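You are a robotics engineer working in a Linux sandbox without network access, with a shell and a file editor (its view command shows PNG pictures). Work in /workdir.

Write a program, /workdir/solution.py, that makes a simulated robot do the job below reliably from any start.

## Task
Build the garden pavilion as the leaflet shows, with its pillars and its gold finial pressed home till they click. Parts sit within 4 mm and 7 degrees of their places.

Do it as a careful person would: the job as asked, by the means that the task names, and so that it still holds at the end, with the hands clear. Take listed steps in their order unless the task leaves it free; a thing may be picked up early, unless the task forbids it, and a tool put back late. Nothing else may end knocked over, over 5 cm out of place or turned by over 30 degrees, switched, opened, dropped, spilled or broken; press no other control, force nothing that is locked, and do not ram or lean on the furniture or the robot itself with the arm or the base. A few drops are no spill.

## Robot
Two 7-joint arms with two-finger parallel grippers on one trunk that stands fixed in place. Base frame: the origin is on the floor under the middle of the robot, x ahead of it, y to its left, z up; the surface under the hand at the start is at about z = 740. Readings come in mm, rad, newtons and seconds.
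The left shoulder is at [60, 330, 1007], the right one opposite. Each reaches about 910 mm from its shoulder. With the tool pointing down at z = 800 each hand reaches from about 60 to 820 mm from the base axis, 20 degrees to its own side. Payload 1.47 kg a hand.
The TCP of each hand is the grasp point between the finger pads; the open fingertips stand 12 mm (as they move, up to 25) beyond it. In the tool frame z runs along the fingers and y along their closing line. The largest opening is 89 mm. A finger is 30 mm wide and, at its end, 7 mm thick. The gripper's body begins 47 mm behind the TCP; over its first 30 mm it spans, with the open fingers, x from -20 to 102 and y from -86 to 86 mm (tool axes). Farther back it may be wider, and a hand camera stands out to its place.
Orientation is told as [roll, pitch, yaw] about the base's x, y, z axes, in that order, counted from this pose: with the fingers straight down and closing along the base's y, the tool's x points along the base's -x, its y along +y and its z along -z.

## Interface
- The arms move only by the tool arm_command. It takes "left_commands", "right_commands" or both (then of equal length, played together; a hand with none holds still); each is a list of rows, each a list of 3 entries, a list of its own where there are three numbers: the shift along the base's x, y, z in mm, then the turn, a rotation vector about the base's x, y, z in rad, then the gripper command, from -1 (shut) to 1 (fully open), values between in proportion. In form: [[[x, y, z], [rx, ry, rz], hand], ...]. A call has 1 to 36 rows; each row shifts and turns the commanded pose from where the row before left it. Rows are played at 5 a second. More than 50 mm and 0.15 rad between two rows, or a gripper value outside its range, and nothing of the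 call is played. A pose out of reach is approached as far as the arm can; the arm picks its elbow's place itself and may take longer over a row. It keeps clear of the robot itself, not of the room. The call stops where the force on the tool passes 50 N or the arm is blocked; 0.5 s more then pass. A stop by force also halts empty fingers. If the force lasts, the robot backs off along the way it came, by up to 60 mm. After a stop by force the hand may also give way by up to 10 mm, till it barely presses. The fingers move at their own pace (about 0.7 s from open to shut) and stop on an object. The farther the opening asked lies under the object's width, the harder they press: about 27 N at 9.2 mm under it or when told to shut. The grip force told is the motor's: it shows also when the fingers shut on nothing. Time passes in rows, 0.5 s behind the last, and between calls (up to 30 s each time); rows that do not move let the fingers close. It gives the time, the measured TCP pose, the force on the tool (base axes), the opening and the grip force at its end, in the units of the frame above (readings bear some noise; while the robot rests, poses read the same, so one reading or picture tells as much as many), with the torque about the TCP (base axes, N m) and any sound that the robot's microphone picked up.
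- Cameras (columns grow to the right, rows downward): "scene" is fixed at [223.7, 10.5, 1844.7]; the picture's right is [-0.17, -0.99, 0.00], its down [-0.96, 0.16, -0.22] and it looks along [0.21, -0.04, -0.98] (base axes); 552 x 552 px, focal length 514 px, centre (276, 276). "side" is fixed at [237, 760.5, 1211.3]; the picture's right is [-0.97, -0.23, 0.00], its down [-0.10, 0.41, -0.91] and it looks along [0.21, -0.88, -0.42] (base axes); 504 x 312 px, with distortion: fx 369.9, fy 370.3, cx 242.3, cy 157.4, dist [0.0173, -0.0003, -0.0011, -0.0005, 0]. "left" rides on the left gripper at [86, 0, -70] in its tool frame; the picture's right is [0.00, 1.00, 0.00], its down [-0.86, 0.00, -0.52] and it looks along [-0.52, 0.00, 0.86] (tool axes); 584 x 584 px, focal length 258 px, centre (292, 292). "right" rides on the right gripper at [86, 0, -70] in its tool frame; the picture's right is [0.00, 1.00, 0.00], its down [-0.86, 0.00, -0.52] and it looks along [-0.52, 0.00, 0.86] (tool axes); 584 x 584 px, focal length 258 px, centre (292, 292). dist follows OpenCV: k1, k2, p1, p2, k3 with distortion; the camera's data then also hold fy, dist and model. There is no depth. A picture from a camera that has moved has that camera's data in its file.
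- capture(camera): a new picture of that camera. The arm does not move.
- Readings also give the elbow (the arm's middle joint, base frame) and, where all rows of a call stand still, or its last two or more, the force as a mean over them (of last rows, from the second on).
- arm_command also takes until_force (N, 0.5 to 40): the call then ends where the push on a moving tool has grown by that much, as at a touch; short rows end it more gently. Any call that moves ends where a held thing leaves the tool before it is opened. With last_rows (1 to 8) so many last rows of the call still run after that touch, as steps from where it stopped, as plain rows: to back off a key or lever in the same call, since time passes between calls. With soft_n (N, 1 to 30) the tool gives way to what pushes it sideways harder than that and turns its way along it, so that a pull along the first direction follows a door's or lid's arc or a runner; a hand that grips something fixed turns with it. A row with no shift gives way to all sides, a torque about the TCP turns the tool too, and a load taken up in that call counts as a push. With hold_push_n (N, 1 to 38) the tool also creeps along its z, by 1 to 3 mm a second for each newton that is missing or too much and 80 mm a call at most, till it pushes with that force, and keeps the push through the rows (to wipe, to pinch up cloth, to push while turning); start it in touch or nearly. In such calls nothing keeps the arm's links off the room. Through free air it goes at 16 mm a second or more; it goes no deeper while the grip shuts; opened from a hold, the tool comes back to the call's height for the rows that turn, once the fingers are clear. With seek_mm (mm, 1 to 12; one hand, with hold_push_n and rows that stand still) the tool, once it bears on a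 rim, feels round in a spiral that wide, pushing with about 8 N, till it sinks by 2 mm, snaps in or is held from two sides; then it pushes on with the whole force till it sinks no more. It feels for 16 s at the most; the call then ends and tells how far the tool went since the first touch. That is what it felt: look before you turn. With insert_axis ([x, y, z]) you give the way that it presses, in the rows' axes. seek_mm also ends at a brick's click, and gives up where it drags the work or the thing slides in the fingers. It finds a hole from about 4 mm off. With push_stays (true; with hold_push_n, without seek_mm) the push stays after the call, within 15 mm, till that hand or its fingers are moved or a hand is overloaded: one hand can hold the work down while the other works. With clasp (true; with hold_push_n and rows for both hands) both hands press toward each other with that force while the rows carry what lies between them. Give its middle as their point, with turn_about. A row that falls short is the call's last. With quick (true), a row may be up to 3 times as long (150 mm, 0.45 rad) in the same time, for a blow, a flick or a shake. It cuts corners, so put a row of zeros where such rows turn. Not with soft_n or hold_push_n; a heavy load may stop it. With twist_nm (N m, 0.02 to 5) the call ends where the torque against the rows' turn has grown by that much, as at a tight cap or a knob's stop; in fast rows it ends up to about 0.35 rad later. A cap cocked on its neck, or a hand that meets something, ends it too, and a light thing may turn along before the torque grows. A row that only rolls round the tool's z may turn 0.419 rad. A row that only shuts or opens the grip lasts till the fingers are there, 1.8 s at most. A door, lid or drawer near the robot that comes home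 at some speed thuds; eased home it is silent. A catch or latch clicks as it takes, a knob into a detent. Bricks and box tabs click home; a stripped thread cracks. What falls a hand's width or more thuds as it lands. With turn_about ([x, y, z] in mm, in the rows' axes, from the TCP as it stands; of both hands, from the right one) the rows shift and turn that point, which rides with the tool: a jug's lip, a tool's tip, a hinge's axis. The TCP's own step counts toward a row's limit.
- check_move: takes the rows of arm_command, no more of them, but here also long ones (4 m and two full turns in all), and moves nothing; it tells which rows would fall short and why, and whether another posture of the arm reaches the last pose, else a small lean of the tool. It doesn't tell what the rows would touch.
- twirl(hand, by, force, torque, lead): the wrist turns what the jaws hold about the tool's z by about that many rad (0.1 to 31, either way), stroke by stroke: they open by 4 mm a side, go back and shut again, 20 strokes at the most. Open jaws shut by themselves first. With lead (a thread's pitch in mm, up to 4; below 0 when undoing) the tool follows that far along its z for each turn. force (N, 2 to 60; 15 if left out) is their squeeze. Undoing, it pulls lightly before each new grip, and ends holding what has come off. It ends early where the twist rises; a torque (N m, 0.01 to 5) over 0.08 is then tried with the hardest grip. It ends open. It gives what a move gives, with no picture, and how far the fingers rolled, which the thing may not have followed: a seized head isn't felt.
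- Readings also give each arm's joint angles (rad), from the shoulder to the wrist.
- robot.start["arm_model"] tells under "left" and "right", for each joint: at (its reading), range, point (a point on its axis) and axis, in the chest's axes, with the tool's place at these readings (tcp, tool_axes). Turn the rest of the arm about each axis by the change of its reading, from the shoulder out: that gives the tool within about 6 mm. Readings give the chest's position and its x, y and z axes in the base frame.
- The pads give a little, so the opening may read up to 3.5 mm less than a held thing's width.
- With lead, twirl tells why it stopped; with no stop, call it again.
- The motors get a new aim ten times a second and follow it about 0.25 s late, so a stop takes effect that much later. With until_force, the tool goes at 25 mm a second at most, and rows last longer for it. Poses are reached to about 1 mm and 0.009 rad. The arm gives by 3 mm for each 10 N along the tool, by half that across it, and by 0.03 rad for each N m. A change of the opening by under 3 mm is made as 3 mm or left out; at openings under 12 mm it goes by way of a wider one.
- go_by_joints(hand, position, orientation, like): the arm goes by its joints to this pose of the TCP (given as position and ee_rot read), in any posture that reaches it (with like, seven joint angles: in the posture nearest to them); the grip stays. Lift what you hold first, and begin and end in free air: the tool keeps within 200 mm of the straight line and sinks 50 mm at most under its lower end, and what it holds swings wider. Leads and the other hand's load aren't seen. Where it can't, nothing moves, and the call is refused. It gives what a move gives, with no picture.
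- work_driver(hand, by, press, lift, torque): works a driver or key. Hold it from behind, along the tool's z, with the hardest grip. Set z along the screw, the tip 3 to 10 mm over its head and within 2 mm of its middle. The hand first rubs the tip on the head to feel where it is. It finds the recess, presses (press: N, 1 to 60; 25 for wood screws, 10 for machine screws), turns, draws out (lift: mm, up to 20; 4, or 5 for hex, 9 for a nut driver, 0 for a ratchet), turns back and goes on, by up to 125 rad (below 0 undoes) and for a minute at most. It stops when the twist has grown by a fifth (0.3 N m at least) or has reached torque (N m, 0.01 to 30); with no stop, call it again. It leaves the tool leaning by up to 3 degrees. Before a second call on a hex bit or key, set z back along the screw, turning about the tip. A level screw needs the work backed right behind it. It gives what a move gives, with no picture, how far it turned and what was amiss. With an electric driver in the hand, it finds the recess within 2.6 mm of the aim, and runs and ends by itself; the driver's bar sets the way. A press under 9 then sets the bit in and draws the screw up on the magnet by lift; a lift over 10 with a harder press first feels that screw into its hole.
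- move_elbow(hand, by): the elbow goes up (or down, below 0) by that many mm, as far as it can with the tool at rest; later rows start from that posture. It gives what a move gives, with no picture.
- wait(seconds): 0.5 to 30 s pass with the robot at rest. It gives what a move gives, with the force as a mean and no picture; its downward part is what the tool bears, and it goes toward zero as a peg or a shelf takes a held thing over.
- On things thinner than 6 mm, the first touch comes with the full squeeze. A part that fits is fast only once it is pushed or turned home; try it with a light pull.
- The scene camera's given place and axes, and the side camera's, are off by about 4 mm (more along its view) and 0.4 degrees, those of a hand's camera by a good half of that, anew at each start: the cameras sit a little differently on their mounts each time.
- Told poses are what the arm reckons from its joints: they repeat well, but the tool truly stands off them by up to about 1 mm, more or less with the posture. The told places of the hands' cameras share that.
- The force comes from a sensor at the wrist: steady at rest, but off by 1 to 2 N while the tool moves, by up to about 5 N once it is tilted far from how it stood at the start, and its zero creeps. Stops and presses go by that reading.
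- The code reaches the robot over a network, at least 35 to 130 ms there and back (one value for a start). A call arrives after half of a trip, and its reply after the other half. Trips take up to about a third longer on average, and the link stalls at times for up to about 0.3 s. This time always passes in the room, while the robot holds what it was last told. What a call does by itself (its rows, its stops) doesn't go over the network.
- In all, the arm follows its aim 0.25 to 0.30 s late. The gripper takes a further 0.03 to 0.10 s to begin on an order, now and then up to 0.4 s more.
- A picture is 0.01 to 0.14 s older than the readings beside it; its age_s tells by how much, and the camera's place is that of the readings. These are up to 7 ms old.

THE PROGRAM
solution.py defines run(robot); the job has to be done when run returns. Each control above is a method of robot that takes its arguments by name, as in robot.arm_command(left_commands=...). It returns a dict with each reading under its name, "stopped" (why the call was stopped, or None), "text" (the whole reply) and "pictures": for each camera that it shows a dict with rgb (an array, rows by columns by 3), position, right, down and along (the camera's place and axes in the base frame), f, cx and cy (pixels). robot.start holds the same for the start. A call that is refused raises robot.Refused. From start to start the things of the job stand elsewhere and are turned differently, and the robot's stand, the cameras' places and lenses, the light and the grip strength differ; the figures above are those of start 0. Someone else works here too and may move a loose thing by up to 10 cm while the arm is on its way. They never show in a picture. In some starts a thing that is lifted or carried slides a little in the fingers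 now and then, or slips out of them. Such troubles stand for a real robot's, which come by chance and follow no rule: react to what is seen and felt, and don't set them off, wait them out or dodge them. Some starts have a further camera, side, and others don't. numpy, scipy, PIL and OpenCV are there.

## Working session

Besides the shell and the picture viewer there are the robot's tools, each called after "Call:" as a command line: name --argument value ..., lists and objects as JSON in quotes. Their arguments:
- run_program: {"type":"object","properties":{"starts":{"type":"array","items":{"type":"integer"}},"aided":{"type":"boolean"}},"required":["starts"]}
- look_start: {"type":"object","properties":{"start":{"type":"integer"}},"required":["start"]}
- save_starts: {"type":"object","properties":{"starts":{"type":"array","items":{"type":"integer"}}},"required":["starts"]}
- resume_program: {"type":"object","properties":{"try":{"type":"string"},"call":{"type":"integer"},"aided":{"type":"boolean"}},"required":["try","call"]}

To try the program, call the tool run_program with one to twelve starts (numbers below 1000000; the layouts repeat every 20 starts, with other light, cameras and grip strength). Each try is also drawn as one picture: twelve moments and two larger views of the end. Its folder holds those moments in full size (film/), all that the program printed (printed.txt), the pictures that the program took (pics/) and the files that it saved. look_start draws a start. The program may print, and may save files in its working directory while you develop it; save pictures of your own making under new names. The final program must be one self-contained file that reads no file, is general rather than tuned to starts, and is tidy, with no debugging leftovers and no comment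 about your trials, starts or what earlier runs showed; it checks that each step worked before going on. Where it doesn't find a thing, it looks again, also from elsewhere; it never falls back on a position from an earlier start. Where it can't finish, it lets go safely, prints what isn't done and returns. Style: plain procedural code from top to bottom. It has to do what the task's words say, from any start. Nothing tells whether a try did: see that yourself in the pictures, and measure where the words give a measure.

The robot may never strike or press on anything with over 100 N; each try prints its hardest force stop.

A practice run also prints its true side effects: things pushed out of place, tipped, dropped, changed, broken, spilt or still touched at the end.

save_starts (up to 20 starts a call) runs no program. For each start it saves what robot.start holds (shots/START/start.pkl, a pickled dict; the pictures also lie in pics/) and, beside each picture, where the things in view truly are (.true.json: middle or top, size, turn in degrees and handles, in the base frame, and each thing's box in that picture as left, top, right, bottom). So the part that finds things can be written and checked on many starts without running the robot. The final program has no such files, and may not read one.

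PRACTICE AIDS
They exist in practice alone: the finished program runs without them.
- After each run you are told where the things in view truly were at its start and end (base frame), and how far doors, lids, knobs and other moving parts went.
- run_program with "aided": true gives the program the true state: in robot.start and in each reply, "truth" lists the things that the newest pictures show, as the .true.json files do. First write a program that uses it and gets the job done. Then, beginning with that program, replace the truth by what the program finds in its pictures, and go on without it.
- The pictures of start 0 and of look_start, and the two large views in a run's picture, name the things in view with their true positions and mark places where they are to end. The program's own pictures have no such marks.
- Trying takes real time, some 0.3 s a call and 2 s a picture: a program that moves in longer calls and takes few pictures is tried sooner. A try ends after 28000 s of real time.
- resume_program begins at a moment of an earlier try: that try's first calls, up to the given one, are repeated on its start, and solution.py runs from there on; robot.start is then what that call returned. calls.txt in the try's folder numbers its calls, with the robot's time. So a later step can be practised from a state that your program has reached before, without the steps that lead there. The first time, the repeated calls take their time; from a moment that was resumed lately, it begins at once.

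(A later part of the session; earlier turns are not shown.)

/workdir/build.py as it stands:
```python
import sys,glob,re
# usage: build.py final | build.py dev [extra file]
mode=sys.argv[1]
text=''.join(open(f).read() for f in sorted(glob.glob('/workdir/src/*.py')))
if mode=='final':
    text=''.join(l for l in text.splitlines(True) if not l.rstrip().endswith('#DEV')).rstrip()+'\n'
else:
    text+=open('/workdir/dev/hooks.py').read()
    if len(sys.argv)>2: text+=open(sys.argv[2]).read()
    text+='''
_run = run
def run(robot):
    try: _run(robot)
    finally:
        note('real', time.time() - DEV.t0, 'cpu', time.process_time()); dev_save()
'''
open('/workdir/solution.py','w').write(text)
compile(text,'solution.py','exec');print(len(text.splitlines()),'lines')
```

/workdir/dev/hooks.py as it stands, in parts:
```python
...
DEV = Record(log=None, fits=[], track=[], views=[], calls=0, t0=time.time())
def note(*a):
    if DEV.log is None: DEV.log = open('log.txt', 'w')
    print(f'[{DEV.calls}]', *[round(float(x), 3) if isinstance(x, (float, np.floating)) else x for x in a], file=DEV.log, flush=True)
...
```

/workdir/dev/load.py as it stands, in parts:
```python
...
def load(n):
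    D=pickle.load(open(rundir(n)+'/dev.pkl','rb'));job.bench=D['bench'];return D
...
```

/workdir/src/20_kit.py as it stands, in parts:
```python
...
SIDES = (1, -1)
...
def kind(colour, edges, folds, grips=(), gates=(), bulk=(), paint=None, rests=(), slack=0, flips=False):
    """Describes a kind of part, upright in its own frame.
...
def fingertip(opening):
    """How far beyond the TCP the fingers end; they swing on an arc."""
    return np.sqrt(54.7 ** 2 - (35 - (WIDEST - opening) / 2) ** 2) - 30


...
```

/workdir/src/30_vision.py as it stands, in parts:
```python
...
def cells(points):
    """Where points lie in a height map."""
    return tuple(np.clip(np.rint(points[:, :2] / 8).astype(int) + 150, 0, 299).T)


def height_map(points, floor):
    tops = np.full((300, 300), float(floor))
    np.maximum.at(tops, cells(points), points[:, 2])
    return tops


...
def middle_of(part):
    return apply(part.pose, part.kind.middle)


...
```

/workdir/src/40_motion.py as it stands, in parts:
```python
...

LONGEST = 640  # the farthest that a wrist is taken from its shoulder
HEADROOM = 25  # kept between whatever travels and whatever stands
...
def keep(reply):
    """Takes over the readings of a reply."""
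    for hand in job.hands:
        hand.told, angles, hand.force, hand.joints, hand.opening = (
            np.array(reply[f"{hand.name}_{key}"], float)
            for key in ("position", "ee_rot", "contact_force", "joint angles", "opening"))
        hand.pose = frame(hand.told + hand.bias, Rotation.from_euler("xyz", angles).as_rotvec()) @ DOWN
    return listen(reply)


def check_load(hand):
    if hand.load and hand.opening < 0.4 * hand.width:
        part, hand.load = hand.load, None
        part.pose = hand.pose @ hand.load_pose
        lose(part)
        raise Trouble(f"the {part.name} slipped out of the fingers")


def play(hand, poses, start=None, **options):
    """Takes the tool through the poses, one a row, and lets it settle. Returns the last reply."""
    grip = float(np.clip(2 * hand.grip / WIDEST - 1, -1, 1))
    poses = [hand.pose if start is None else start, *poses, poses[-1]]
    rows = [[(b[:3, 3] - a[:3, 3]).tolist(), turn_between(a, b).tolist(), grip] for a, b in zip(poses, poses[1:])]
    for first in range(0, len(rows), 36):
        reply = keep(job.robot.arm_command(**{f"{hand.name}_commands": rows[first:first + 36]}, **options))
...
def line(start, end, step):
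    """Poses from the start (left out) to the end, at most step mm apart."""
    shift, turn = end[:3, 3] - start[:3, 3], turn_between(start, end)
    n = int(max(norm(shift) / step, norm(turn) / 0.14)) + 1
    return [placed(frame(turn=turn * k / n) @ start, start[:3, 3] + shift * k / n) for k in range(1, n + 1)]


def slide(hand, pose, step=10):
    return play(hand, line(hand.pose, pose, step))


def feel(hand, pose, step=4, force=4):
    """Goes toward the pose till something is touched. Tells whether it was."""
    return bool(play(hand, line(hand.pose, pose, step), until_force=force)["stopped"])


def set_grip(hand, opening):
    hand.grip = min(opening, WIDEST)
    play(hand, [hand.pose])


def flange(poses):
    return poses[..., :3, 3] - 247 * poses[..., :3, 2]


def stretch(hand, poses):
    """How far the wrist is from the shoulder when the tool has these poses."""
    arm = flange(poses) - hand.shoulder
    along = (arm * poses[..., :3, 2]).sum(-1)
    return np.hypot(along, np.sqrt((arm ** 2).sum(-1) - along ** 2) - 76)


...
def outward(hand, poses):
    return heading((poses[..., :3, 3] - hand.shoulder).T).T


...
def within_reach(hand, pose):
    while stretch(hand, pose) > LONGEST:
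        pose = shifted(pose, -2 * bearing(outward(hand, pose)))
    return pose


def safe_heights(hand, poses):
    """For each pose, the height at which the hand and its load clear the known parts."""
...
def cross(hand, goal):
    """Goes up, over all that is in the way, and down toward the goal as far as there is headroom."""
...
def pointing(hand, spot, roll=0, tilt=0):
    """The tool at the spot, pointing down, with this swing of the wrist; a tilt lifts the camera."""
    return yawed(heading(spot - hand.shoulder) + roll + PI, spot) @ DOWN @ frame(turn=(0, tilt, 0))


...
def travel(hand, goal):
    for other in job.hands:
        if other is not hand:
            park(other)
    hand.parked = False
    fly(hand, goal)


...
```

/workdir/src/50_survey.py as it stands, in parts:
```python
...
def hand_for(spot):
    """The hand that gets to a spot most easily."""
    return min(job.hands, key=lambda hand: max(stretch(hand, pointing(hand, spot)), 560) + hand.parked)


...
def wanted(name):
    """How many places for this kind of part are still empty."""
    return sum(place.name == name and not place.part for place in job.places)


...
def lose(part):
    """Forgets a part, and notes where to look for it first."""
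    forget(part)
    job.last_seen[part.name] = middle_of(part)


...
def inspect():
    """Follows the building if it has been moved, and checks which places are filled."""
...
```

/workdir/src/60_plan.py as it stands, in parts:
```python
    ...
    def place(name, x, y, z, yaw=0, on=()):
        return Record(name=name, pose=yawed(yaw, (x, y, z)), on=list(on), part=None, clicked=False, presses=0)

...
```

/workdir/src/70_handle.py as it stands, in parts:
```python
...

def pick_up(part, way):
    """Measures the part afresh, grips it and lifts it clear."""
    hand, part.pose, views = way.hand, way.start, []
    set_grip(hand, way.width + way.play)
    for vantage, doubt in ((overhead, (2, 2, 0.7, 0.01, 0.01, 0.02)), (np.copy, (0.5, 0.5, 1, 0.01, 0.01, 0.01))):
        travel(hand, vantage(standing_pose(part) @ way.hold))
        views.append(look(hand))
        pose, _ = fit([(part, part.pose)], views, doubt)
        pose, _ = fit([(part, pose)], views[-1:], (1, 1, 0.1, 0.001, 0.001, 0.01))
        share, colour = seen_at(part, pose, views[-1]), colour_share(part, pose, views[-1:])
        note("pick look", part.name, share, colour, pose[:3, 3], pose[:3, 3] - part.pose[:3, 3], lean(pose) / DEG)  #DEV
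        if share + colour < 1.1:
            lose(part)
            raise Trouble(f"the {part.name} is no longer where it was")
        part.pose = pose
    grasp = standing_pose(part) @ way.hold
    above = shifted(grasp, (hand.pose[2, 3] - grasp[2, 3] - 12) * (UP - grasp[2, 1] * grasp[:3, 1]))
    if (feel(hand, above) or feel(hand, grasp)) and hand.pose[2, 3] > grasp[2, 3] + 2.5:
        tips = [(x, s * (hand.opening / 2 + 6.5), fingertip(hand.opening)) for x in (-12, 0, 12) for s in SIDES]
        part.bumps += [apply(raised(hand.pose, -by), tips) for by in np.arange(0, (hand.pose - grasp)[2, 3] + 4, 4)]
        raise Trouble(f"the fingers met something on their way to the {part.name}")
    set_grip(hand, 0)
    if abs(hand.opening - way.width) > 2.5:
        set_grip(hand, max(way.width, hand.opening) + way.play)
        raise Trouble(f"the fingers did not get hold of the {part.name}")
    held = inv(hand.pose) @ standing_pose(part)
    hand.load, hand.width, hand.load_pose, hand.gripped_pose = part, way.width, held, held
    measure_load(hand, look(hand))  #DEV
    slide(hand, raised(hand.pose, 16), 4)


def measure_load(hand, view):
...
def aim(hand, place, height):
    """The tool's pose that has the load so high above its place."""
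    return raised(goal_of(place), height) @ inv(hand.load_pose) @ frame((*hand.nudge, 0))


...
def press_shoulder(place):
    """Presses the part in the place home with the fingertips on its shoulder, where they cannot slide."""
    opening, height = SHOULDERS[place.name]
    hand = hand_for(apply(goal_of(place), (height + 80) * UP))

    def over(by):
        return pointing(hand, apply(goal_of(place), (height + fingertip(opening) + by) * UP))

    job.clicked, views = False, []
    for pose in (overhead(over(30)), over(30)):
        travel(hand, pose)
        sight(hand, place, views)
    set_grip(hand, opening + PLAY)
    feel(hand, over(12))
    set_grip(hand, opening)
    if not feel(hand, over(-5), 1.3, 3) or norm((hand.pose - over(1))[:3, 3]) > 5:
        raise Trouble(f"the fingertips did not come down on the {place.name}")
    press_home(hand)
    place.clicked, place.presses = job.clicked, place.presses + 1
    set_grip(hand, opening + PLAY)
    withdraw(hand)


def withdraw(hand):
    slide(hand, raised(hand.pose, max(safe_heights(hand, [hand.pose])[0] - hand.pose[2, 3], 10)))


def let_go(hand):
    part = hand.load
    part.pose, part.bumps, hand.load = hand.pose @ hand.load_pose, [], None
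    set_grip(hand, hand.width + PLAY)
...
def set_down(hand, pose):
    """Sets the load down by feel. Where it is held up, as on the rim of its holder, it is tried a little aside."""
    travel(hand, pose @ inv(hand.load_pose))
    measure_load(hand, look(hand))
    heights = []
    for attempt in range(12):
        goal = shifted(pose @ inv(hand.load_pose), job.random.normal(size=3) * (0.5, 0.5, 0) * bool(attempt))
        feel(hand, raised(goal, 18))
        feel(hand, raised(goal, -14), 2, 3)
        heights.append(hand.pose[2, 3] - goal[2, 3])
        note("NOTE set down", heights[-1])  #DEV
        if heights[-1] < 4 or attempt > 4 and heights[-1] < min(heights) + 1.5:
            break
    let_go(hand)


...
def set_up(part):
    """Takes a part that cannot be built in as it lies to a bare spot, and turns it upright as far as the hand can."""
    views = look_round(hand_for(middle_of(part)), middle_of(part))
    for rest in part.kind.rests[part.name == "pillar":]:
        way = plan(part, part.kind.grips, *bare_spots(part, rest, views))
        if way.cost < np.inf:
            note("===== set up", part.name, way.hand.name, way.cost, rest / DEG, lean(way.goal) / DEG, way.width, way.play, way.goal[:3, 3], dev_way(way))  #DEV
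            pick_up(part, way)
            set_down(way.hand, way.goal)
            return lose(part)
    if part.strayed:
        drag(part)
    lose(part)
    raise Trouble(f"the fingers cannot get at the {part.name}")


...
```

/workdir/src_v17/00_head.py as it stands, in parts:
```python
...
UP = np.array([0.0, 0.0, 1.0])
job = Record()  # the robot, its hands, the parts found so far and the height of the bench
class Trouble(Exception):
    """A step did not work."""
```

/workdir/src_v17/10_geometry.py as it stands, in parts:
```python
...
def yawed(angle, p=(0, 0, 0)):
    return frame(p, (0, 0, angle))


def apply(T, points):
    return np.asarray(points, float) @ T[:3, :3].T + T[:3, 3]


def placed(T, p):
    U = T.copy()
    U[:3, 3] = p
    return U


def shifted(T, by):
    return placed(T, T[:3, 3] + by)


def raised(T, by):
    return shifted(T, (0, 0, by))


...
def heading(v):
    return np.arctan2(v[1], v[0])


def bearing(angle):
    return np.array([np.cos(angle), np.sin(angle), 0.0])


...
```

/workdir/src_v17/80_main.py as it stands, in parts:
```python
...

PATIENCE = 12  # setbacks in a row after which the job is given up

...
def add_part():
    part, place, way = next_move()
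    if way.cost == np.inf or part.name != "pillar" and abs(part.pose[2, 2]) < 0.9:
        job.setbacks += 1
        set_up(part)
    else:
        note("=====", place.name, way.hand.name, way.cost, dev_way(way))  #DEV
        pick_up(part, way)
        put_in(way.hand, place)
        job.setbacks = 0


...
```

Call:
run_program --starts '[21,23,26,27]'

```text
start 21: the program ran to its end; ended at 2432 s after 1560 calls; force stops 0; side effects: none; picture: runs/020_start21/film.png
truly, at the start (base frame, mm): stone terrace middle [551.0, -57.0, 755.0], turned 79.0 degrees; tiny round table middle [402.0, 99.0, 760.0], turned -90.0 degrees; gold capital middle [484.0, 390.0, 746.0], turned -136.0 degrees; gold capital middle [402.0, 257.0, 752.0], turned -90.0 degrees; gold capital middle [402.0, 205.0, 752.0], turned -90.0 degrees; gold capital middle [402.0, 153.0, 752.0], turned -90.0 degrees; lattice railing middle [520.0, 318.0, 763.0], turned 0.0 degrees; lattice railing middle [520.0, 280.0, 763.0], turned 0.0 degrees; lattice railing middle [520.0, 242.0, 763.0], turned 0.0 degrees; blue beam middle [520.0, 204.0, 751.0], turned 0.0 degrees; blue beam middle [520.0, 128.0, 751.0], turned 0.0 degrees; green beam middle [520.0, 166.0, 751.0], turned 0.0 degrees; green beam middle [519.0, 90.0, 751.0], turned 0.0 degrees; large roof middle [578.0, -398.0, 778.0], turned -92.0 degrees; window storey middle [424.0, -415.0, 761.0], turned -92.0 degrees; small roof middle [440.0, -273.0, 776.0], turned -92.0 degrees
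truly, at the end (base frame, mm): stone terrace middle [551.0, -57.0, 755.0], turned 79.0 degrees; tiny round table middle [539.0, -55.0, 778.0], turned -116.0 degrees; gold capital middle [480.0, -94.0, 855.0], turned 159.0 degrees; gold capital middle [597.0, -16.0, 855.0], turned 14.0 degrees; gold capital middle [578.0, -114.0, 855.0], turned -128.0 degrees; gold capital middle [500.0, 4.0, 855.0], turned -155.0 degrees; lattice railing middle [529.0, -104.0, 781.0], turned -11.0 degrees; lattice railing middle [548.0, -6.0, 781.0], turned -11.0 degrees; lattice railing middle [490.0, -45.0, 781.0], turned -101.0 degrees; blue beam middle [549.0, -6.0, 866.0], turned -11.0 degrees; blue beam middle [530.0, -104.0, 866.0], turned -11.0 degrees; green beam middle [589.0, -64.0, 877.0], turned 79.0 degrees; green beam middle [490.0, -45.0, 877.0], turned -101.0 degrees; large roof middle [540.0, -55.0, 896.0], turned -101.0 degrees; window storey middle [540.0, -56.0, 928.0], turned -11.0 degrees; small roof middle [539.0, -56.0, 964.0], turned -101.0 degrees
Setback: the table is no longer where it was
Setback: the railing slipped out of the fingers
Setback: the capital slipped out of the fingers
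Setback: the fingers met something on their way to the capital
Setback: the fingers met something on their way to the capital
Setback: the capital slipped out of the fingers
Setback: the blue beam slipped out of the fingers
Setback: the fingers cannot get at the blue beam
Setback: the green beam slipped out of the fingers
Setback: the large roof slipped out of the fingers
Setback: the window storey slipped out of the fingers
The pavilion is built.

start 23: the program ran to its end; ended at 3172 s after 1915 calls; force stops 0; side effects: none; picture: runs/020_start23/film.png
truly, at the start (base frame, mm): stone terrace middle [446.0, -22.0, 755.0], turned -173.0 degrees; tiny round table middle [301.0, 149.0, 760.0], turned -90.0 degrees; gold capital middle [301.0, 432.0, 746.0], turned -169.0 degrees; gold capital middle [301.0, 307.0, 752.0], turned -90.0 degrees; gold capital middle [301.0, 255.0, 752.0], turned -90.0 degrees; gold capital middle [301.0, 203.0, 752.0], turned -90.0 degrees; lattice railing middle [419.0, 367.0, 763.0], turned 0.0 degrees; lattice railing middle [419.0, 329.0, 763.0], turned 0.0 degrees; lattice railing middle [419.0, 291.0, 763.0], turned 0.0 degrees; blue beam middle [419.0, 253.0, 751.0], turned 0.0 degrees; blue beam middle [419.0, 177.0, 751.0], turned 0.0 degrees; green beam middle [419.0, 215.0, 751.0], turned 0.0 degrees; green beam middle [419.0, 139.0, 751.0], turned 0.0 degrees; large roof middle [506.0, -329.0, 778.0], turned -95.0 degrees; window storey middle [340.0, -398.0, 761.0], turned -54.0 degrees; small roof middle [331.0, -228.0, 776.0], turned -90.0 degrees
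truly, at the end (base frame, mm): stone terrace middle [446.0, -22.0, 755.0], turned -173.0 degrees; tiny round table middle [448.0, -34.0, 778.0], turned -99.0 degrees; gold capital middle [491.0, 21.0, 855.0], turned 152.0 degrees; gold capital middle [504.0, -78.0, 855.0], turned -104.0 degrees; gold capital middle [392.0, 10.0, 855.0], turned -119.0 degrees; gold capital middle [404.0, -90.0, 855.0], turned -154.0 degrees; lattice railing middle [398.0, -40.0, 781.0], turned -83.0 degrees; lattice railing middle [455.0, -84.0, 781.0], turned 7.0 degrees; lattice railing middle [497.0, -28.0, 781.0], turned -83.0 degrees; blue beam middle [498.0, -29.0, 867.0], turned -83.0 degrees; blue beam middle [398.0, -40.0, 867.0], turned -83.0 degrees; green beam middle [467.0, 102.0, 745.0], turned -3.0 degrees; green beam middle [422.0, 139.0, 751.0], turned 0.0 degrees; large roof middle [506.0, -329.0, 778.0], turned -95.0 degrees; window storey middle [340.0, -398.0, 761.0], turned -54.0 degrees; small roof middle [331.0, -228.0, 776.0], turned -90.0 degrees
Setback: the table slipped out of the fingers
Setback: the fingers met something on their way to the table
Setback: the fingers met something on their way to the table
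Setback: the fingers met something on their way to the table
Setback: the fingers met something on their way to the table
Setback: the pillar slipped out of the fingers
Setback: no pillar is to be seen
Setback: no pillar is to be seen
Setback: no pillar is to be seen
Setback: the left hand did not arrive
Setback: the railing slipped out of the fingers
Setback: the capital slipped out of the fingers
Setback: the right hand did not arrive
Setback: the capital slipped out of the fingers
Setback: the fingers met something on their way to the capital
Setback: the green beam slipped out of the fingers
Setback: the fingers met something on their way to the green beam
Setback: the fingers met something on their way to the green beam
Setback: the fingers met something on their way to the green beam
Setback: the fingers met something on their way to the green beam
Setback: the fingers met something on their way to the green beam
Setback: the fingers met something on their way to the green beam
Setback: the fingers cannot get at the green beam
Not done: 2 x green beam not built in; 1 x large roof not built in; 1 x window storey not built in; 1 x small roof not built in; 1 x finial not built in

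start 26: the program ran to its end; ended at 3758 s after 2122 calls; force stops 0; side effects: none; picture: runs/020_start26/film.png
truly, at the start (base frame, mm): stone terrace middle [497.0, -25.0, 755.0], turned -81.0 degrees; tiny round table middle [397.0, 150.0, 760.0], turned -90.0 degrees; gold capital middle [364.0, 422.0, 746.0], turned 2.0 degrees; gold capital middle [397.0, 308.0, 752.0], turned -90.0 degrees; gold capital middle [397.0, 256.0, 752.0], turned -90.0 degrees; gold capital middle [397.0, 204.0, 752.0], turned -90.0 degrees; lattice railing middle [515.0, 369.0, 763.0], turned 0.0 degrees; lattice railing middle [515.0, 331.0, 763.0], turned 0.0 degrees; lattice railing middle [515.0, 293.0, 763.0], turned 0.0 degrees; blue beam middle [515.0, 255.0, 751.0], turned 0.0 degrees; blue beam middle [515.0, 179.0, 751.0], turned 0.0 degrees; green beam middle [515.0, 217.0, 751.0], turned 0.0 degrees; green beam middle [515.0, 141.0, 751.0], turned 0.0 degrees; large roof middle [554.0, -356.0, 778.0], turned -87.0 degrees; window storey middle [422.0, -352.0, 761.0], turned 23.0 degrees; small roof middle [406.0, -243.0, 776.0], turned -87.0 degrees
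truly, at the end (base frame, mm): stone terrace middle [502.0, -12.0, 755.0], turned -73.0 degrees; tiny round table middle [514.0, -9.0, 778.0], turned -110.0 degrees; gold capital middle [480.0, -70.0, 855.0], turned -26.0 degrees; gold capital middle [452.0, 25.0, 855.0], turned 37.0 degrees; gold capital middle [576.0, -42.0, 855.0], turned -104.0 degrees; gold capital middle [547.0, 54.0, 855.0], turned -85.0 degrees; lattice railing middle [493.0, 16.0, 778.0], turned 18.0 degrees; lattice railing middle [528.0, -56.0, 781.0], turned 17.0 degrees; lattice railing middle [562.0, 6.0, 781.0], turned -73.0 degrees; blue beam middle [416.0, -47.0, 764.0], turned -161.0 degrees; blue beam middle [499.0, 40.0, 867.0], turned 17.0 degrees; green beam middle [438.0, -21.0, 864.0], turned -106.0 degrees; green beam middle [383.0, -81.0, 762.0], turned 105.0 degrees; large roof middle [573.0, -151.0, 781.0], turned -73.0 degrees; window storey middle [422.0, -352.0, 761.0], turned 23.0 degrees; small roof middle [403.0, -245.0, 776.0], turned -82.0 degrees
Setback: the pillar slipped out of the fingers
Setback: the railing slipped out of the fingers
Setback: the railing does not sit in its place
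Setback: the capital slipped out of the fingers
Setback: the capital slipped out of the fingers
Setback: the fingers met something on their way to the capital
Setback: the fingers met something on their way to the capital
Setback: the fingers met something on their way to the capital
Setback: the fingers met something on their way to the capital
Setback: the fingers met something on their way to the capital
Setback: the fingers met something on their way to the capital
Setback: the capital is no longer where it was
Setback: the blue beam slipped out of the fingers
Setback: the green beam slipped out of the fingers
Setback: the large roof slipped out of the fingers
Setback: the large roof does not go into its place
Setback: the large roof is no longer where it was
Setback: the large roof does not go into its place
Setback: the large roof is no longer where it was
Setback: the large roof does not go into its place
Setback: the pavilion is not where it was
Setback: the pavilion is not where it was
Setback: the fingers cannot get at the railing
Setback: the fingers cannot get at the railing
Setback: the fingers cannot get at the railing
Setback: the fingers cannot get at the railing
Setback: the fingers cannot get at the railing
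Not done: 1 x railing not built in; 1 x blue beam not built in; 2 x green beam not built in; 1 x large roof not built in; 1 x window storey not built in; 1 x small roof not built in; 1 x finial not built in

start 27: the program ran to its end; ended at 2028 s after 1312 calls; force stops 0; side effects: none; picture: runs/020_start27/film.png
truly, at the start (base frame, mm): stone terrace middle [490.0, -63.0, 755.0], turned 82.0 degrees; tiny round table middle [388.0, 98.0, 760.0], turned -90.0 degrees; gold capital middle [402.0, 412.0, 746.0], turned 162.0 degrees; gold capital middle [388.0, 256.0, 752.0], turned -90.0 degrees; gold capital middle [388.0, 204.0, 752.0], turned -90.0 degrees; gold capital middle [388.0, 152.0, 752.0], turned -90.0 degrees; lattice railing middle [506.0, 318.0, 763.0], turned 0.0 degrees; lattice railing middle [506.0, 280.0, 763.0], turned 0.0 degrees; lattice railing middle [506.0, 242.0, 763.0], turned 0.0 degrees; blue beam middle [506.0, 204.0, 751.0], turned 0.0 degrees; blue beam middle [506.0, 128.0, 751.0], turned 0.0 degrees; green beam middle [506.0, 166.0, 751.0], turned 0.0 degrees; green beam middle [506.0, 90.0, 751.0], turned 0.0 degrees; large roof middle [614.0, -422.0, 778.0], turned 91.0 degrees; window storey middle [421.0, -447.0, 761.0], turned -172.0 degrees; small roof middle [429.0, -277.0, 776.0], turned -89.0 degrees
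truly, at the end (base frame, mm): stone terrace middle [489.0, -63.0, 755.0], turned 82.0 degrees; tiny round table middle [483.0, -62.0, 780.0], turned -50.0 degrees; gold capital middle [421.0, -103.0, 855.0], turned 106.0 degrees; gold capital middle [534.0, -19.0, 855.0], turned -73.0 degrees; gold capital middle [519.0, -117.0, 855.0], turned -99.0 degrees; gold capital middle [435.0, -4.0, 855.0], turned -106.0 degrees; lattice railing middle [425.0, -54.0, 781.0], turned -98.0 degrees; lattice railing middle [485.0, -11.0, 781.0], turned -9.0 degrees; lattice railing middle [469.0, -110.0, 781.0], turned -8.0 degrees; blue beam middle [470.0, -111.0, 866.0], turned 172.0 degrees; blue beam middle [485.0, -11.0, 866.0], turned -9.0 degrees; green beam middle [447.0, -43.0, 796.0], turned 128.0 degrees; green beam middle [527.0, -69.0, 877.0], turned 82.0 degrees; large roof middle [478.0, -62.0, 896.0], turned 82.0 degrees; window storey middle [477.0, -61.0, 927.0], turned 172.0 degrees; small roof middle [476.0, -61.0, 963.0], turned -98.0 degrees
Setback: the table is no longer where it was
Setback: the pillar slipped out of the fingers
Setback: the pillar slipped out of the fingers
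Setback: the left hand did not arrive
Setback: the pillar is no longer where it was
Setback: the railing slipped out of the fingers
Setback: the capital slipped out of the fingers
Setback: the blue beam slipped out of the fingers
Setback: the green beam slipped out of the fingers
Setback: the green beam slipped out of the fingers
The pavilion is built.
```

```bash
cd /workdir; ./sm 20.27 | cut -c1-420
```

```text
[61] table left 0.091  | [66] TROUBLE the table is no longer where it was | [75] search table [388.31 98.36 758.75] | [84] found table 0.894 [398.66 127.08 745.2] 0 NOTE | 
[84] table left 0.72  | h-0.0 | 
[116] pillar left 0.058  | h1.5 | True 15.5N | 
[148] pillar left 0.05  | [162] NOTE dropping 0.64 [504. 62. 793.] | [164] TROUBLE the pillar slipped out of the fingers | [173] search pillar [504.37 60.48 846.73] | [181] found pillar 0.808 [524.34 40.15 747.17] 91 NOTE | 
[189] set up pillar right 15.124 90.0 90.0 15 10 [630.29 -78.05 752.32]  | [215] NOTE set down -4.601 | [217] search pillar [616.72 -128.56 747.78] | [225] found pillar 0.621 [452.72 -410.41 779.14] 90 NOTE | [225] found pillar 0.665 [878.31 -313.23 790.] 56 NOTE | [225] found pillar 0.786 [629.49 -77.8 747.75] 90 NOTE | 
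[225] pillar right 23.282 [60. 0. -30. -0.] | h1.2 | True 14.4N | 
[270] pillar left 0.677  | h1.0 | True 13.8N | 
[317] pillar left 0.022  | [331] NOTE dropping 0.12 [603. 246. 791.] | [333] TROUBLE the pillar slipped out of the fingers | [342] search pillar [602.2 245.84 844.05] | [351] search pillar [477.82 229.08 739.39] | [359] search pillar [477.82 -350.92 739.39] | [371] found pillar 0.623 [626.74 -570.37 842.87] 118 NOTE | [371] search pillar [477.82 -60.92 739.39] | [380] search pillar [477.82 479.08 739.39] | [389] TROU
[472] pillar left 1.014 [3. -0. -0. -0.] | [480] TROUBLE the pillar is no longer where it was | [490] search pillar [503.45 514.78 805.19] | [501] found pillar 0.851 [505.65 516.95 751.38] 0 NOTE | 
[501] pillar left 0.049  | h10.7 | [-0.2 0.]h0.8 | True 14.8N | 
[547] railing left 1.232  | h17.9 | h4.5 | [0. 0.4]h-0.0 | 
[588] railing left 1.18  | [600] TROUBLE the railing slipped out of the fingers | [609] search railing [506.82 278.81 821.66] | [618] found railing 0.859 [506.55 279.83 745.49] 1 NOTE | 
[618] railing left 1.154  | [633] load [0.46 1. 0.98 1. 1.] [0.29 0.24 4.62 0.32 0.44 -0.39] SLID | h17.1 | h-0.2 | 
[662] railing left 1.194  | h17.4 | h4.4 | [0. -0.4]h-0.0 | 
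[712] capital left 0.328  | h0.5 | 
[741] capital left 0.165  | [755] NOTE dropping 0.47 [404. 88. 830.] | [757] TROUBLE the capital slipped out of the fingers | [766] search capital [403.05 86.51 836.19] | [774] found capital 0.955 [402.73 88.17 745.31] 0 NOTE | 
[774] capital left 0.144  | h0.0 | 
[802] capital left 0.158  | [821] load [0.36 0.81 0.77 0.45 0.77] [0.25 -0.2 -4.72 -0.27 0.09 -0.01] SLID | h1.9 | 
[831] capital left 0.159  | h-0.1 | 
[858] blue beam left 0.644  | h0.5 | 
[886] blue beam left 0.695  | [900] NOTE dropping 0.94 [487. -4. 907.] | [902] TROUBLE the blue beam slipped out of the fingers | [910] search blue beam [486.53 -4.32 912.37] | [918] found blue beam 0.963 [410.29 181.8 747.64] 2 NOTE | 
[918] blue beam left 1.686 [-2. -1. -0. -0.] | h1.7 | 
[942] green beam left 0.273  | [956] NOTE dropping 0.99 [526. -65. 907.] | [958] TROUBLE the green beam slipped out of the fingers | [966] search green beam [526.07 -66.06 912.93] | [974] found green beam 0.907 [572.13 -68.46 756.96] 16 NOTE | 
[974] green beam right 12.493 [-6. -9. 8. -0.] | h-0.3 | 
[1012] green beam right 0.293  | [1027] NOTE dropping 0.23 [510. 55. 848.] | [1029] TROUBLE the green beam slipped out of the fingers | [1039] inspected capital 0.479 0.0 NOTE | [1039] inspected blue beam 0.262 0.076 NOTE | [1039] search blue beam [469.03 -110.3 866.83] | [1047] found blue beam 0.944 [391.1 -141.81 856.83] 7 NOTE | [1047] found green beam 0.97 [513.43 36.19 740.43] 2 NOTE | 
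[1047] blue beam right 1.002 [7. 1. -0. -0.] | h31.5 | f4 h30.3 | h0.4 | 
[1085] set up green beam right 20.862 0.0 0.0 14 6 [527.51 113.59 745.48] [7. 0. 7. 0.] | [1105] NOTE set down 0.612 | [1107] search green beam [527.74 113.35 751.54] | [1122] found green beam 0.992 [528.99 112.59 745.61] 1 NOTE | 
[1122] green beam left 0.26  | h0.2 | 
[1146] large roof right 0.746  | h-2.0 | 
[1176] window storey right 0.385  | h0.9 | 
[1205] small roof right 0.164  | h1.4 | 
[1241] finial right 0.984  | h2.8 | False 12.7N | True 14.2N | [1312] real 2299.924 cpu 403.845 | 
```

```bash
cd /workdir && W=260 ./lg 20.27 595 602 all | grep -v "  load"; grep -n -E "^ *(599|600|601)\b" runs/020_start27/calls.txt | cut -c1-300; ./sm 20.21 | cut -c1-330 | grep -E "TROUBLE|set up|SLID"
```

```text
[595] . l 5 {'until_force': 4} t 925.4 [505.8 278.7 817.] err [-0.6 -0.4 0.1] [-2. 0. 1.] F [0.4 0.3 0.4] w 14.8 
[596] . l 9 {'until_force': 4} t 927.8 [506.5 278.8 787.6] err [0.1 -0.3 0.5] [-2. 0. 1.] F [0.5 0.1 0.4] w 14.8 
[597] . l 2 t 929.0 [506.6 278.8 787.7] err [0.1 0. 0.1] [0. 0. 0.] F [0.5 0.1 0.6] w 4.8 
[598] load [0.96 0.96 0.96 0.96 0.96] [0.15 0.57 0.15 0.34 -0.14 -0.21] 
[599] . l 6 t 931.2 [507. 279.1 803.4] err [0.4 0.2 -0.2] [-1. -1. -2.] F [0.4 0. 0.3] w 4.8 
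[600] . l 4 t 932.6 [506.8 279.1 846.6] err [-0.2 0. -0.2] [2. -0. 0.] F [0.6 0.1 0.3] w 0.0 stopped in row 4 (left hand): the held thing left the tool; the commanded pose is now the measu 
[600] TROUBLE the railing slipped out of the fingers
[601] . l 0 sag -1 side 7 t 934.6 [493.5 136. 894.2] err [-0.2 -0. 0.] [-0. -3. -0.] F [0.5 0.1 0.3] w 0.0 
[602] . l 0 sag 0 side 7 t 936.6 [481. -7.4 941.7] err [0.5 -0.3 -0.] [2. -2. 3.] F [0.6 0.2 0.3] w 0.0 
599:599 931.2 s arm_command
600:600 932.6 s arm_command
601:601 934.6 s go_by_joints
[62] table left 0.085  | [68] TROUBLE the table is no longer where it was | [77] search table [400.05 99.29 759.52] | [86] found table 0.928 [433.23 125.75 745.91] 0 NOTE | 
[276] railing left 1.323  | [291] NOTE dropping 0.84 [494. 7. 907.] | [293] TROUBLE the railing slipped out of the fingers | [301] search railing [492.92 7.42 924.92] | [309] found railing 0.989 [412.71 -45.68 743.] 90 NOTE | [309] found railing 0.717 [537.01 252.37 768.89] 74 NOTE | 
[317] set up railing right 35.031 0.0 0.0 83 10 [405.83 23.9 745.95] [-30. 0. 60. 0.] | [347] NOTE set down -6.295 | [349] search railing [405.73 23.94 756.72] | [359] found railing 0.941 [405.81 23.8 739.41] 0 NOTE | [359] found railing 0.767 [538.98 275.16 743.95] 42 NOTE | 
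[468] capital right 0.173  | [482] NOTE dropping 0.81 [480. 32. 908.] | [484] TROUBLE the capital slipped out of the fingers | [492] search capital [480.82 32.16 913.21] | [500] found capital 0.696 [451.94 -255.23 813.1] 9 NOTE | [500] found capital 0.848 [476.47 44.41 749.44] 90 NOTE | 
[508] set up capital right 19.568 0.0 22.5 21 10 [404.42 108.08 749.5] [-7. -1. 60. 0.] | [517] TROUBLE the fingers met something on their way to the capital | 
[534] set up capital right 26.898 0.0 22.5 21 3 [402.82 206.76 749.5] [-8. -1. 60. 0.] | [542] TROUBLE the fingers met something on their way to the capital | 
[559] set up capital left 39.607 0.0 22.5 21 3 [408.57 112.23 749.5] [45. 1. -22. -0.] | [587] NOTE set down 0.802 | [589] search capital [409.8 113.6 755.84] | [597] found capital 0.902 [409.61 112.54 746.12] 3 NOTE | 
[627] capital left 0.234  | [641] NOTE dropping 0.72 [540. 62. 865.] | [643] TROUBLE the capital slipped out of the fingers | [652] search capital [540.34 62.18 871.93] | [660] found capital 0.837 [545.95 46.04 752.75] 180 NOTE | 
[668] set up capital left 25.798 90.0 112.5 21 10 [411.08 214.93 760.81] [52. 0. -15. -0.] | [693] NOTE set down -0.934 | [695] search capital [409.41 219.25 757.63] | [703] found capital 0.766 [506.18 -19.5 842.51] 131 NOTE | [703] found capital 0.867 [413.11 208.45 756.13] 89 NOTE | 
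[711] set up capital right 19.32 0.0 22.5 21 10 [399.65 104.2 749.5] [-7. -5. 60. 0.] | [737] NOTE set down -0.737 | [739] search capital [400.95 106.32 754.32] | [750] found capital 0.969 [400.31 106.3 745.65] 0 NOTE | 
[872] blue beam left 0.726  | [885] NOTE dropping 0.3 [521. 113. 805.] | [887] TROUBLE the blue beam slipped out of the fingers | [896] search blue beam [520.52 112.67 810.65] | [904] found blue beam 0.976 [519.33 112.9 746.26] 1 NOTE | [918] NOTE drag [-30. 0. 0.] [-29.9 -0.47 0.19] [2. 1.6 3.] | [919] TROUBLE the fingers canno
[944] set up blue beam left 8.475 0.0 0.0 14 10 [471.25 208.81 746.45]  | [961] NOTE set down 0.117 | [963] search blue beam [471.87 208.08 751.85] | [972] found blue beam 0.991 [471.54 207.82 746.36] 0 NOTE | 
[1026] green beam right 0.904  | [1046] NOTE dropping 0.9 [581. -49. 908.] | [1048] TROUBLE the green beam slipped out of the fingers | [1056] search green beam [580.91 -48.95 913.31] | [1064] found green beam 0.825 [606.18 -63.81 770.54] 89 NOTE | 
[1072] set up green beam right 23.994 90.0 90.0 11 10 [532.99 111.69 753.17] [15. -1. 15. -0.] | [1092] NOTE set down -0.329 | [1094] search green beam [534.32 116.92 753.05] | [1110] found green beam 0.833 [532.73 111.48 753.59] 89 NOTE | 
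[1118] set up green beam left 20.198 0.0 45.0 11 10 [486.66 208.63 751.28] [-0. -1. -0. -45.] | [1137] NOTE set down 1.124 | [1139] search green beam [488.02 212.46 756.12] | [1150] found green beam 0.771 [488.03 224.36 753.65] 89 NOTE | 
[1158] set up green beam left 17.95 0.0 45.0 11 10 [511.6 106.81 751.28] [-0. 1. -0. 45.] | [1178] NOTE set down -0.012 | [1180] search green beam [511.74 102.35 755.22] | [1190] found green beam 0.844 [509.28 89.62 753.4] 89 NOTE | 
[1198] set up green beam left 22.545 0.0 45.0 11 10 [448.16 219.51 751.28] [-0. -1. -0. 45.] | [1217] NOTE set down -0.372 | [1219] search green beam [447.98 215.8 754.7] | [1230] found green beam 0.817 [447.95 203.36 753.62] 89 NOTE | 
[1238] set up green beam left 19.221 0.0 45.0 11 10 [474.79 105.47 751.28] [-0. -1. -0. 45.] | [1256] NOTE set down -0.312 | [1258] search green beam [475.55 102.1 754.98] | [1268] found green beam 0.988 [475.56 107.23 746.43] 0 NOTE | 
[1331] large roof right 0.125  | [1344] NOTE dropping 0.4 [563. -261. 820.] | [1346] TROUBLE the large roof slipped out of the fingers | [1355] search large roof [562.37 -259.72 852.08] | [1364] gone finial 0.233 | [1364] found large roof 0.904 [552.9 -266.46 768.93] 13 NOTE | 
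[1391] window storey right 0.339  | [1407] NOTE dropping 0.51 [483. -232. 860.] | [1409] TROUBLE the window storey slipped out of the fingers | [1418] search window storey [482.81 -231.63 874.06] | [1427] found window storey 0.829 [504.31 -248.78 757.16] 27 NOTE | [1427] found finial 0.81 [585.13 -254.32 745.82] 1 NOTE | 
[1435] set up window storey right 8.609 0.0 30.0 50 10 [561.29 -403.81 758.75] [3. -0. -0. 0.] | [1452] NOTE set down -0.795 | [1454] search window storey [568.75 -406.01 770.93] | [1463] found window storey 0.841 [563.42 -403.69 745.73] 0 NOTE | 
```

```bash
cd /workdir && ./sm 20.26 1400 1800 | cut -c1-900 | grep -E "TROUBLE|set up|SLID"; ./sm 20.26 0 900 | cut -c1-500 | grep -E "railing"; W=150 ./lg 20.27 380 480 all | grep -E -B1 "TROUBLE|REFUSED|found"
```

```text
[0. -0.6]h18.8 | [-0.8 0.2]h18.9 | [-1.2 0.2]h19.1 | [-0.2 0.8]h18.8 | [0.2 -1.]h18.7 | [-0.4 1.]h18.9 | [1.6 -0.2]h19.2 | [-1.2 -0.6]h18.9 | [1. -0.8]h19.2 | [-1.2 0.8]h18.9 | [-1.8 0.2]h19.1 | [1480] TROUBLE the large roof does not go into its place | [1486] NOTE set down 117.555 | [1488] NOTE set down 117.555 | [1490] NOTE set down 117.155 | [1492] NOTE set down 116.755 | [1494] NOTE set down 114.055 | [1496] NOTE set down 113.755 | [1507] inspected green beam 0.408 0.469 NOTE | 
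[1507] large roof right 2.406 [3. 1. 0. 0.] | [1510] TROUBLE the large roof is no longer where it was | [1518] inspected capital 0.445 0.289 NOTE | [1518] inspected green beam 0.399 0.496 NOTE | [1518] search large roof [553.7 -157.72 896.42] | [1526] found large roof 0.953 [565.37 -156.5 749.7] 4 NOTE | 
[1526] large roof right 2.128 [4. 1. 0. 0.] | h18.1 | [-0.2 0.]h18.1 | [0.2 0.4]h18.3 | [0. 0.4]h18.6 | [-1. 0.]h18.0 | [0.6 0.6]h18.3 | [-1.4 -0.2]h18.1 | [-1.4 0.]h18.1 | [-1.4 0.2]h18.1 | [0.2 0.6]h18.0 | [-0.8 0.8]h18.2 | [-0.2 1.2]h18.2 | [1.8 -0.2]h18.0 | [-1.2 1.]h18.4 | [1686] TROUBLE the large roof does not go into its place | [1692] NOTE set down 117.155 | [1694] NOTE set down 115.655 | [1696] NOTE set down 115.355 | [1698] NOTE set down 115.455 | [1700] NOTE set down 115.655 | [1702] NOTE set down 115.455 | [1712] inspected capital 0.472 0.487 NOTE | [1712] inspected green beam 0.458 0.665 NOTE | [1712] inspected green beam 0.391 0.31 NOTE | [1712] search green beam [459.61 -29.04 877.06] | [1720] gone finial 0.318 | [1720] gone large roof 0.166 | [1720] found large roof 0.835 [573.09 -158.19 749.64] 4 NOTE | [1720] found green beam 0.901 [477.63 -23.37 872.13] 0 NOTE | 
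[1755] large roof right 2.138 [4. 1. 0. 0.] | [1776] TROUBLE the pavilion is not where it was | [1782] NOTE set down 116.337 | [1784] NOTE set down 95.037 | [1786] NOTE set down 0.337 | [1797] inspected railing 0.434 0.286 NOTE | [1797] inspected green beam 0.249 0.032 NOTE | [1797] search green beam [556.88 -8.07 877.74] | 
[381] railing left 1.235  | h17.6 | h0.1 | 
[412] railing left 1.207  | [427] NOTE dropping 0.82 [551. 41. 907.] | [429] TROUBLE the railing slipped out of the fingers | [437] search railing [551.45 41.2 924.36] | [445] found railing 0.806 [498.55 133.11 759.26] 99 NOTE | 
[453] set up railing right 25.719 90.0 90.0 34 10 [382.16 59.09 748.69] [15. 9. -0. -0.] | [477] NOTE set down -5.707 | [479] search railing [374.88 73.84 742.98] | [488] found railing 0.981 [382.68 58.37 742.43] 90 NOTE | 
[496] set up railing right 33.747 0.0 0.0 83 10 [371.1 -35.24 745.94] [-30. 0. 60. 0.] | [521] NOTE set down -5.404 | [523] search railing [371.4 -34.57 757.69] | [534] found railing 0.954 [371.81 -34.63 740.03] 0 NOTE | 
[534] railing right 1.608  | h17.1 | h-0.0 | 
[570] railing left 1.808  | h16.5 | h0.0 | [610] TROUBLE the railing does not sit in its place | 
[389] . l 0 sag -0 side 1 t 622.4 [503.2 525.4 939.] err [0.8 -1.9 -0.1] [-3. 1. -29.] F [0.4 -0.4 0.2] w 0.0 stopped (left hand): the held thing left
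[389] TROUBLE the left hand did not arrive
--
[471] . r 0 sag 0 side 5 t 748.0 [305. 216.9 939.] err [0.4 -0.6 -0.1] [2. -1. 1.] F [0.4 -0.4 -0.5] w 24.9 
[472] found pillar 0.602 [484.05 -123.18 804.34] 85 NOTE
[472] found pillar 0.66 [437.86 -21.25 756.5] 4 NOTE
[472] found pillar 0.961 [504.72 517.16 751.96] 3 NOTE
--
[480] pick look pillar 0.251 0.436 [504.99 514.85 752.04] [0.26 -2.31 0.08] 3.249
[480] TROUBLE the pillar is no longer where it was
```

```bash
cd /workdir && W=130 ./lg 20.23 0 1915 all | grep -E "pillar|arrive|REFUSED" | grep -E "found|dropping|TROUBLE|REFUSED" | cut -c1-110 | sed -n 5,40p; W=200 ./lg 20.23 0 1915 all | grep -B2 "arrive"; python3 -c "
import pickle;S=pickle.load(open('shots/0/start.pkl','rb'));print(S['left_moment'])"; grep -h -o "moment[^]]*]" runs/00*/printed.txt | head -5
```

```text
[63] REFUSED it found no way there; nothing moved
[462] TROUBLE the pillar slipped out of the fingers
[585] TROUBLE no pillar is to be seen
[715] TROUBLE no pillar is to be seen
[766] found pillar 0.627 [450.3 188.73 846.78] 127 NOTE
[766] found pillar 0.643 [404.57 279.97 791.91] 65 NOTE
[766] found pillar 0.623 [444.97 313.68 830.49] 90 NOTE
[811] found pillar 0.64 [494.19 -90.69 774.06] 2 NOTE
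[844] TROUBLE no pillar is to be seen
[874] found pillar 0.651 [394.85 -4.99 840.24] 167 NOTE
[894] found pillar 0.604 [448.81 264.24 791.06] 53 NOTE
[894] found pillar 0.63 [396.35 277.56 794.] 67 NOTE
[908] TROUBLE the left hand did not arrive
[956] found pillar 0.607 [452.14 194.58 837.89] 118 NOTE
[956] found pillar 0.636 [452.56 268.81 783.] 40 NOTE
[956] found pillar 0.625 [437.21 227.44 819.87] 86 NOTE
[1001] found pillar 0.637 [492.8 -91.26 774.8] 4 NOTE
[1023] found pillar 0.895 [328.01 541.93 751.37] 0 NOTE
[1365] REFUSED it found no way there; nothing moved
[1366] TROUBLE the right hand did not arrive
[1415] REFUSED it found no way there; nothing moved
[907] . l 0 sag 0 side 2 t 1503.2 [381.3 497.3 984.6] err [-0.4 0.1 0.3] [-1. -2. 0.] F [-1.1 0.7 -0.3] w 5.1 
[908] . l 0 sag 0 side 3 t 1505.6 [329.9 539.7 1029.6] err [-0.1 -0.3 0.] [-0. -3. -3.] F [-1.5 0.6 -0.2] w 0.0 stopped (left hand): the held thing left the tool; the commanded pose is now the measure
[908] TROUBLE the left hand did not arrive
--
[1365] REFUSED it found no way there; nothing moved
[1366] . r 12 t 2213.3 [262.7 260.3 939.2] err [13. 25.7 -0.2] [0. -3. -594.] F [-0.6 0.3 -0.7] w 30.8 
[1366] TROUBLE the right hand did not arrive
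[0.0, 0.0, 0.0]
moment: [0.01, 0.0, 0.01]
moment: [-0.02, 0.03, -0.01]
moment', 'left_opening', 'left_grip_force', 'left_joint angles', 'left_elbow', 'right_position', 'right_ee_rot', 'right_contact_force', 'right_moment', 'right_opening', 'right_grip_force', 'right_joint angles', 'right_elbow', "left joints allow a turn about the tool's z of", 'chest position', 'chest axes', 'truth', 'pictures']
```

```bash
cd /workdir && cat > /tmp/e.py <<'E'
from dev.ed import *
fn('40','check_load','''
def check_load(hand):
    """Notices if the load is gone, or has slipped so far that the fingers only hold its thin end."""
    part = hand.load
    if part and hand.opening < hand.width - 3.5:
        if hand.opening > 1.5:
            overlap = fingertip(hand.width) - apply(hand.load_pose, part.kind.points)[:, 2].min()
            hand.load_pose = hand.gripped_pose = raised(hand.load_pose, 0.7 * overlap)
            hand.width = float(hand.opening)
            raise Trouble(f"the {part.name} slipped in the fingers")
        part.pose, hand.load = hand.pose @ hand.load_pose, None
        lose(part)
        raise Trouble(f"the {part.name} slipped out of the fingers")
''')
sub('40','''        hand.told, angles, hand.force, hand.joints, hand.opening = (
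            np.array(reply[f"{hand.name}_{key}"], float)
            for key in ("position", "ee_rot", "contact_force", "joint angles", "opening"))''','''        hand.told, angles, hand.force, hand.moment, hand.joints, hand.opening = (
            np.array(reply[f"{hand.name}_{key}"], float)
            for key in ("position", "ee_rot", "contact_force", "moment", "joint angles", "opening"))''')
sub('40','''        pose = shifted(pose, -2 * bearing(outward(hand, pose)))
''','''        pose = shifted(pose, -2 * bearing(outward(hand, pose)))
    while norm((flange(pose) - hand.shoulder)[:2]) < SHORTEST:
        pose = shifted(pose, 2 * bearing(outward(hand, pose)))
''')
sub('40','LONGEST = 640  # the farthest that a wrist is taken from its shoulder','SHORTEST, LONGEST = 210, 640  # how near to its shoulder and how far from it a wrist travels')
sub('50','''    return min(job.hands, key=lambda hand: max(stretch(hand, pointing(hand, spot)), 560) + hand.parked)''','''    hands = [hand for hand in job.hands if spot[1] * hand.side > -120]
    return min(hands, key=lambda hand: max(stretch(hand, pointing(hand, spot)), 560) + hand.parked)''')
sub('70','''def pick_up(part, way):''','''def feel_out(hand, part, grasp):
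    """Notes an unknown obstacle beside a part. A light press tells which finger stands on it."""
    touch, force, moment = hand.pose, hand.force, hand.moment
    play(hand, [raised(touch, -2)])
    side = np.cross(hand.force - force, hand.moment - moment) @ touch[:3, 1]
    note("NOTE bump", side, hand.force - force, hand.moment - moment, touch[:3, 1], (touch - grasp)[2, 3])  #DEV
    tips = [(x, s * (hand.opening / 2 + 6.5), fingertip(hand.opening))
            for x in (-12, 0, 12) for s in SIDES if s * side > -0.15]
    part.bumps.append(np.vstack([apply(raised(touch, -by), tips) for by in np.arange(0, (touch - grasp)[2, 3] + 4, 4)]))
    withdraw(hand)


def away_from_terrace(part):
    return bearing(heading(middle_of(part) - job.terrace.pose[:3, 3]))


def lift_clear(hand, part):
    """Lifts a part a little, and draws it out from under the building's beams and eaves if it lies there."""
    slide(hand, raised(hand.pose, 16), 4)
    upper = [apply(place.part.pose, place.part.kind.points) for place in job.places if place.part and place.on]
    tops = ndimage.maximum_filter(height_map(np.vstack(upper + [UP]), 0), 3)
    points, out = apply(part.pose, part.kind.points), np.zeros(3)
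    while np.any(tops[cells(points + out)] > points[:, 2] + 35):
        out += 10 * away_from_terrace(part)
    if out.any():
        note("NOTE out", out)  #DEV
        feel(hand, shifted(hand.pose, out), force=3)


def pick_up(part, way):''')
sub('70','''        tips = [(x, s * (hand.opening / 2 + 6.5), fingertip(hand.opening)) for x in (-12, 0, 12) for s in SIDES]
        part.bumps += [apply(raised(hand.pose, -by), tips) for by in np.arange(0, (hand.pose - grasp)[2, 3] + 4, 4)]
''','''        feel_out(hand, part, grasp)
''')
sub('70','''  #DEV
    slide(hand, raised(hand.pose, 16), 4)
''','''  #DEV
    lift_clear(hand, part)
''')
fn('70','withdraw','''
def withdraw(hand):
    """Draws the fingers back along their pads, then up."""
    back = shifted(hand.pose, 10 * along_pads(hand.pose))
    clear = raised(back, max(safe_heights(hand, [back])[0] - back[2, 3], 0))
    play(hand, line(hand.pose, back, 10) + line(back, clear, 10))
''')
sub('70','''(hand.pose[2, 3] - grasp[2, 3] - 12) * (UP - grasp[2, 1] * grasp[:3, 1]))''','''(hand.pose[2, 3] - grasp[2, 3] - 12) * along_pads(grasp))''')
sub('70','''def feel_out(''','''def along_pads(pose):
    """The steepest way up in the plane of the pads."""
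    return UP - pose[2, 1] * pose[:3, 1]


def feel_out(''')
sub('70','''        heights.append(hand.pose[2, 3] - goal[2, 3])
        note("NOTE set down", heights[-1])  #DEV
        if heights[-1] < 4 or''','''        heights.append(hand.pose[2, 3] - goal[2, 3])
        note("NOTE set down", heights[-1])  #DEV
        if heights[-1] > 30:
            pose = shifted(pose, 20 * away_from_terrace(hand.load))
            travel(hand, pose @ inv(hand.load_pose))
        elif heights[-1] < 4 or''')
sub('70','''    for rest in part.kind.rests[part.name == "pillar":]:''','''    for rest in part.kind.rests[part.name == "pillar":] if len(part.bumps) < 3 else ():''')
sub('80','''    if way.cost == np.inf or part.name != "pillar" and abs(part.pose[2, 2]) < 0.9:''','''    toppled = abs(part.pose[2, 2]) < 0.9 and part.name != "pillar"
    if toppled or way.cost == np.inf or len(part.bumps) > 2:''')
sub('80','''        job.setbacks = 0
''','''        if part.strayed or place.name == "green beam" and not wanted(place.name):
            inspect()
        job.setbacks = 0
''')
sub('80','PATIENCE = 12','PATIENCE = 20')
E
python3 -c "exec(open('/tmp/e.py').read())"; for d in runs/017* runs/020*; do grep -E "=====|\. [lr] " $d/log.txt | awk '/=====/{n=$3} /until_force/{for(i=1;i<NF;i++) if($i=="w") print n, int($(i+1)+.5)}'; done | sort | uniq -c | awk '{printf "%s:%s(%s) ", $2,$3,$1}'
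cat > dev/x_low.py <<'E'
DEV.dropped = {}; DEV.rng = None
DEV.P = {'table': .8, 'pillar': .3, 'railing': .6, 'capital': .4, 'blue beam': .3, 'green beam': .3, 'large roof': .4, 'small roof': .5}
def dev_fault(hand, place, stage):
    if DEV.rng is None: DEV.rng = np.random.default_rng(int(abs(job.terrace.pose[0, 3]) * 1000) + DEV.calls)
    if stage or id(hand.load) in DEV.dropped or hand.load.strayed or DEV.rng.random() > DEV.P.get(place.name, .7): return
    DEV.dropped[id(hand.load)] = hand.load
    goal = aim(hand, place, hand.load.kind.gates[0][0] + HEADROOM); u = DEV.rng.uniform(.1, .75) ** 2
    travel(hand, placed(yawed(DEV.rng.normal() * u) @ hand.pose, (1 - u) * hand.pose[:3, 3] + u * goal[:3, 3]))
    note('NOTE dropping', round(u, 2), (hand.pose @ hand.load_pose)[:3, 3].round())
    part, hand.load = hand.load, None
    set_grip(hand, hand.width + 4); hand.load = part
    set_grip(hand, 0)
E
```

```text
blue:0(2) blue:14(59) blue:24(40) capital:19(33) capital:20(90) capital:21(37) capital:24(8) capital:27(2) capital:30(8) capital:31(68) capital:32(4) finial:15(3) finial:18(7) finial:19(19) finial:24(2) finial:25(1) finial:28(10) green:14(44) green:17(4) green:20(2) green:24(36) green:25(2) large:40(202) large:50(22) pillar:15(155) pillar:24(18) pillar:25(52) pillar:26(2) railing:14(6) railing:15(50) railing:5(197) set:0(3) set:11(10) set:14(6) set:15(2) set:19(2) set:20(13) set:21(11) set:24(14) set:30(2) set:31(12) set:34(6) set:37(4) set:41(2) set:44(4) set:45(4) set:50(2) set:60(2) set:83(6) set:89(6) small:18(25) small:28(10) table:33(6) table:34(24) table:44(18) window:50(13) window:60(4) window:61(8) 
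```

```bash
cd /workdir && cat > /tmp/e.py <<'E'
from dev.ed import *
sub('40','''def check_load(hand):''','''def narrowest(width):
    """The least that the opening reads while the pads hold this width."""
    return max(width - 4.5, 1.5)


def check_load(hand):''')
sub('40','hand.opening < hand.width - 3.5:\n        if hand.opening > 1.5:','hand.opening < narrowest(hand.width):\n        if hand.opening > narrowest(0):')
sub('70','if abs(hand.opening - way.width) > 2.5:','if not narrowest(way.width) < hand.opening < way.width + 2.5:')
E
python3 -c "exec(open('/tmp/e.py').read())"; python3 build.py dev
```

```text
1676 lines
```

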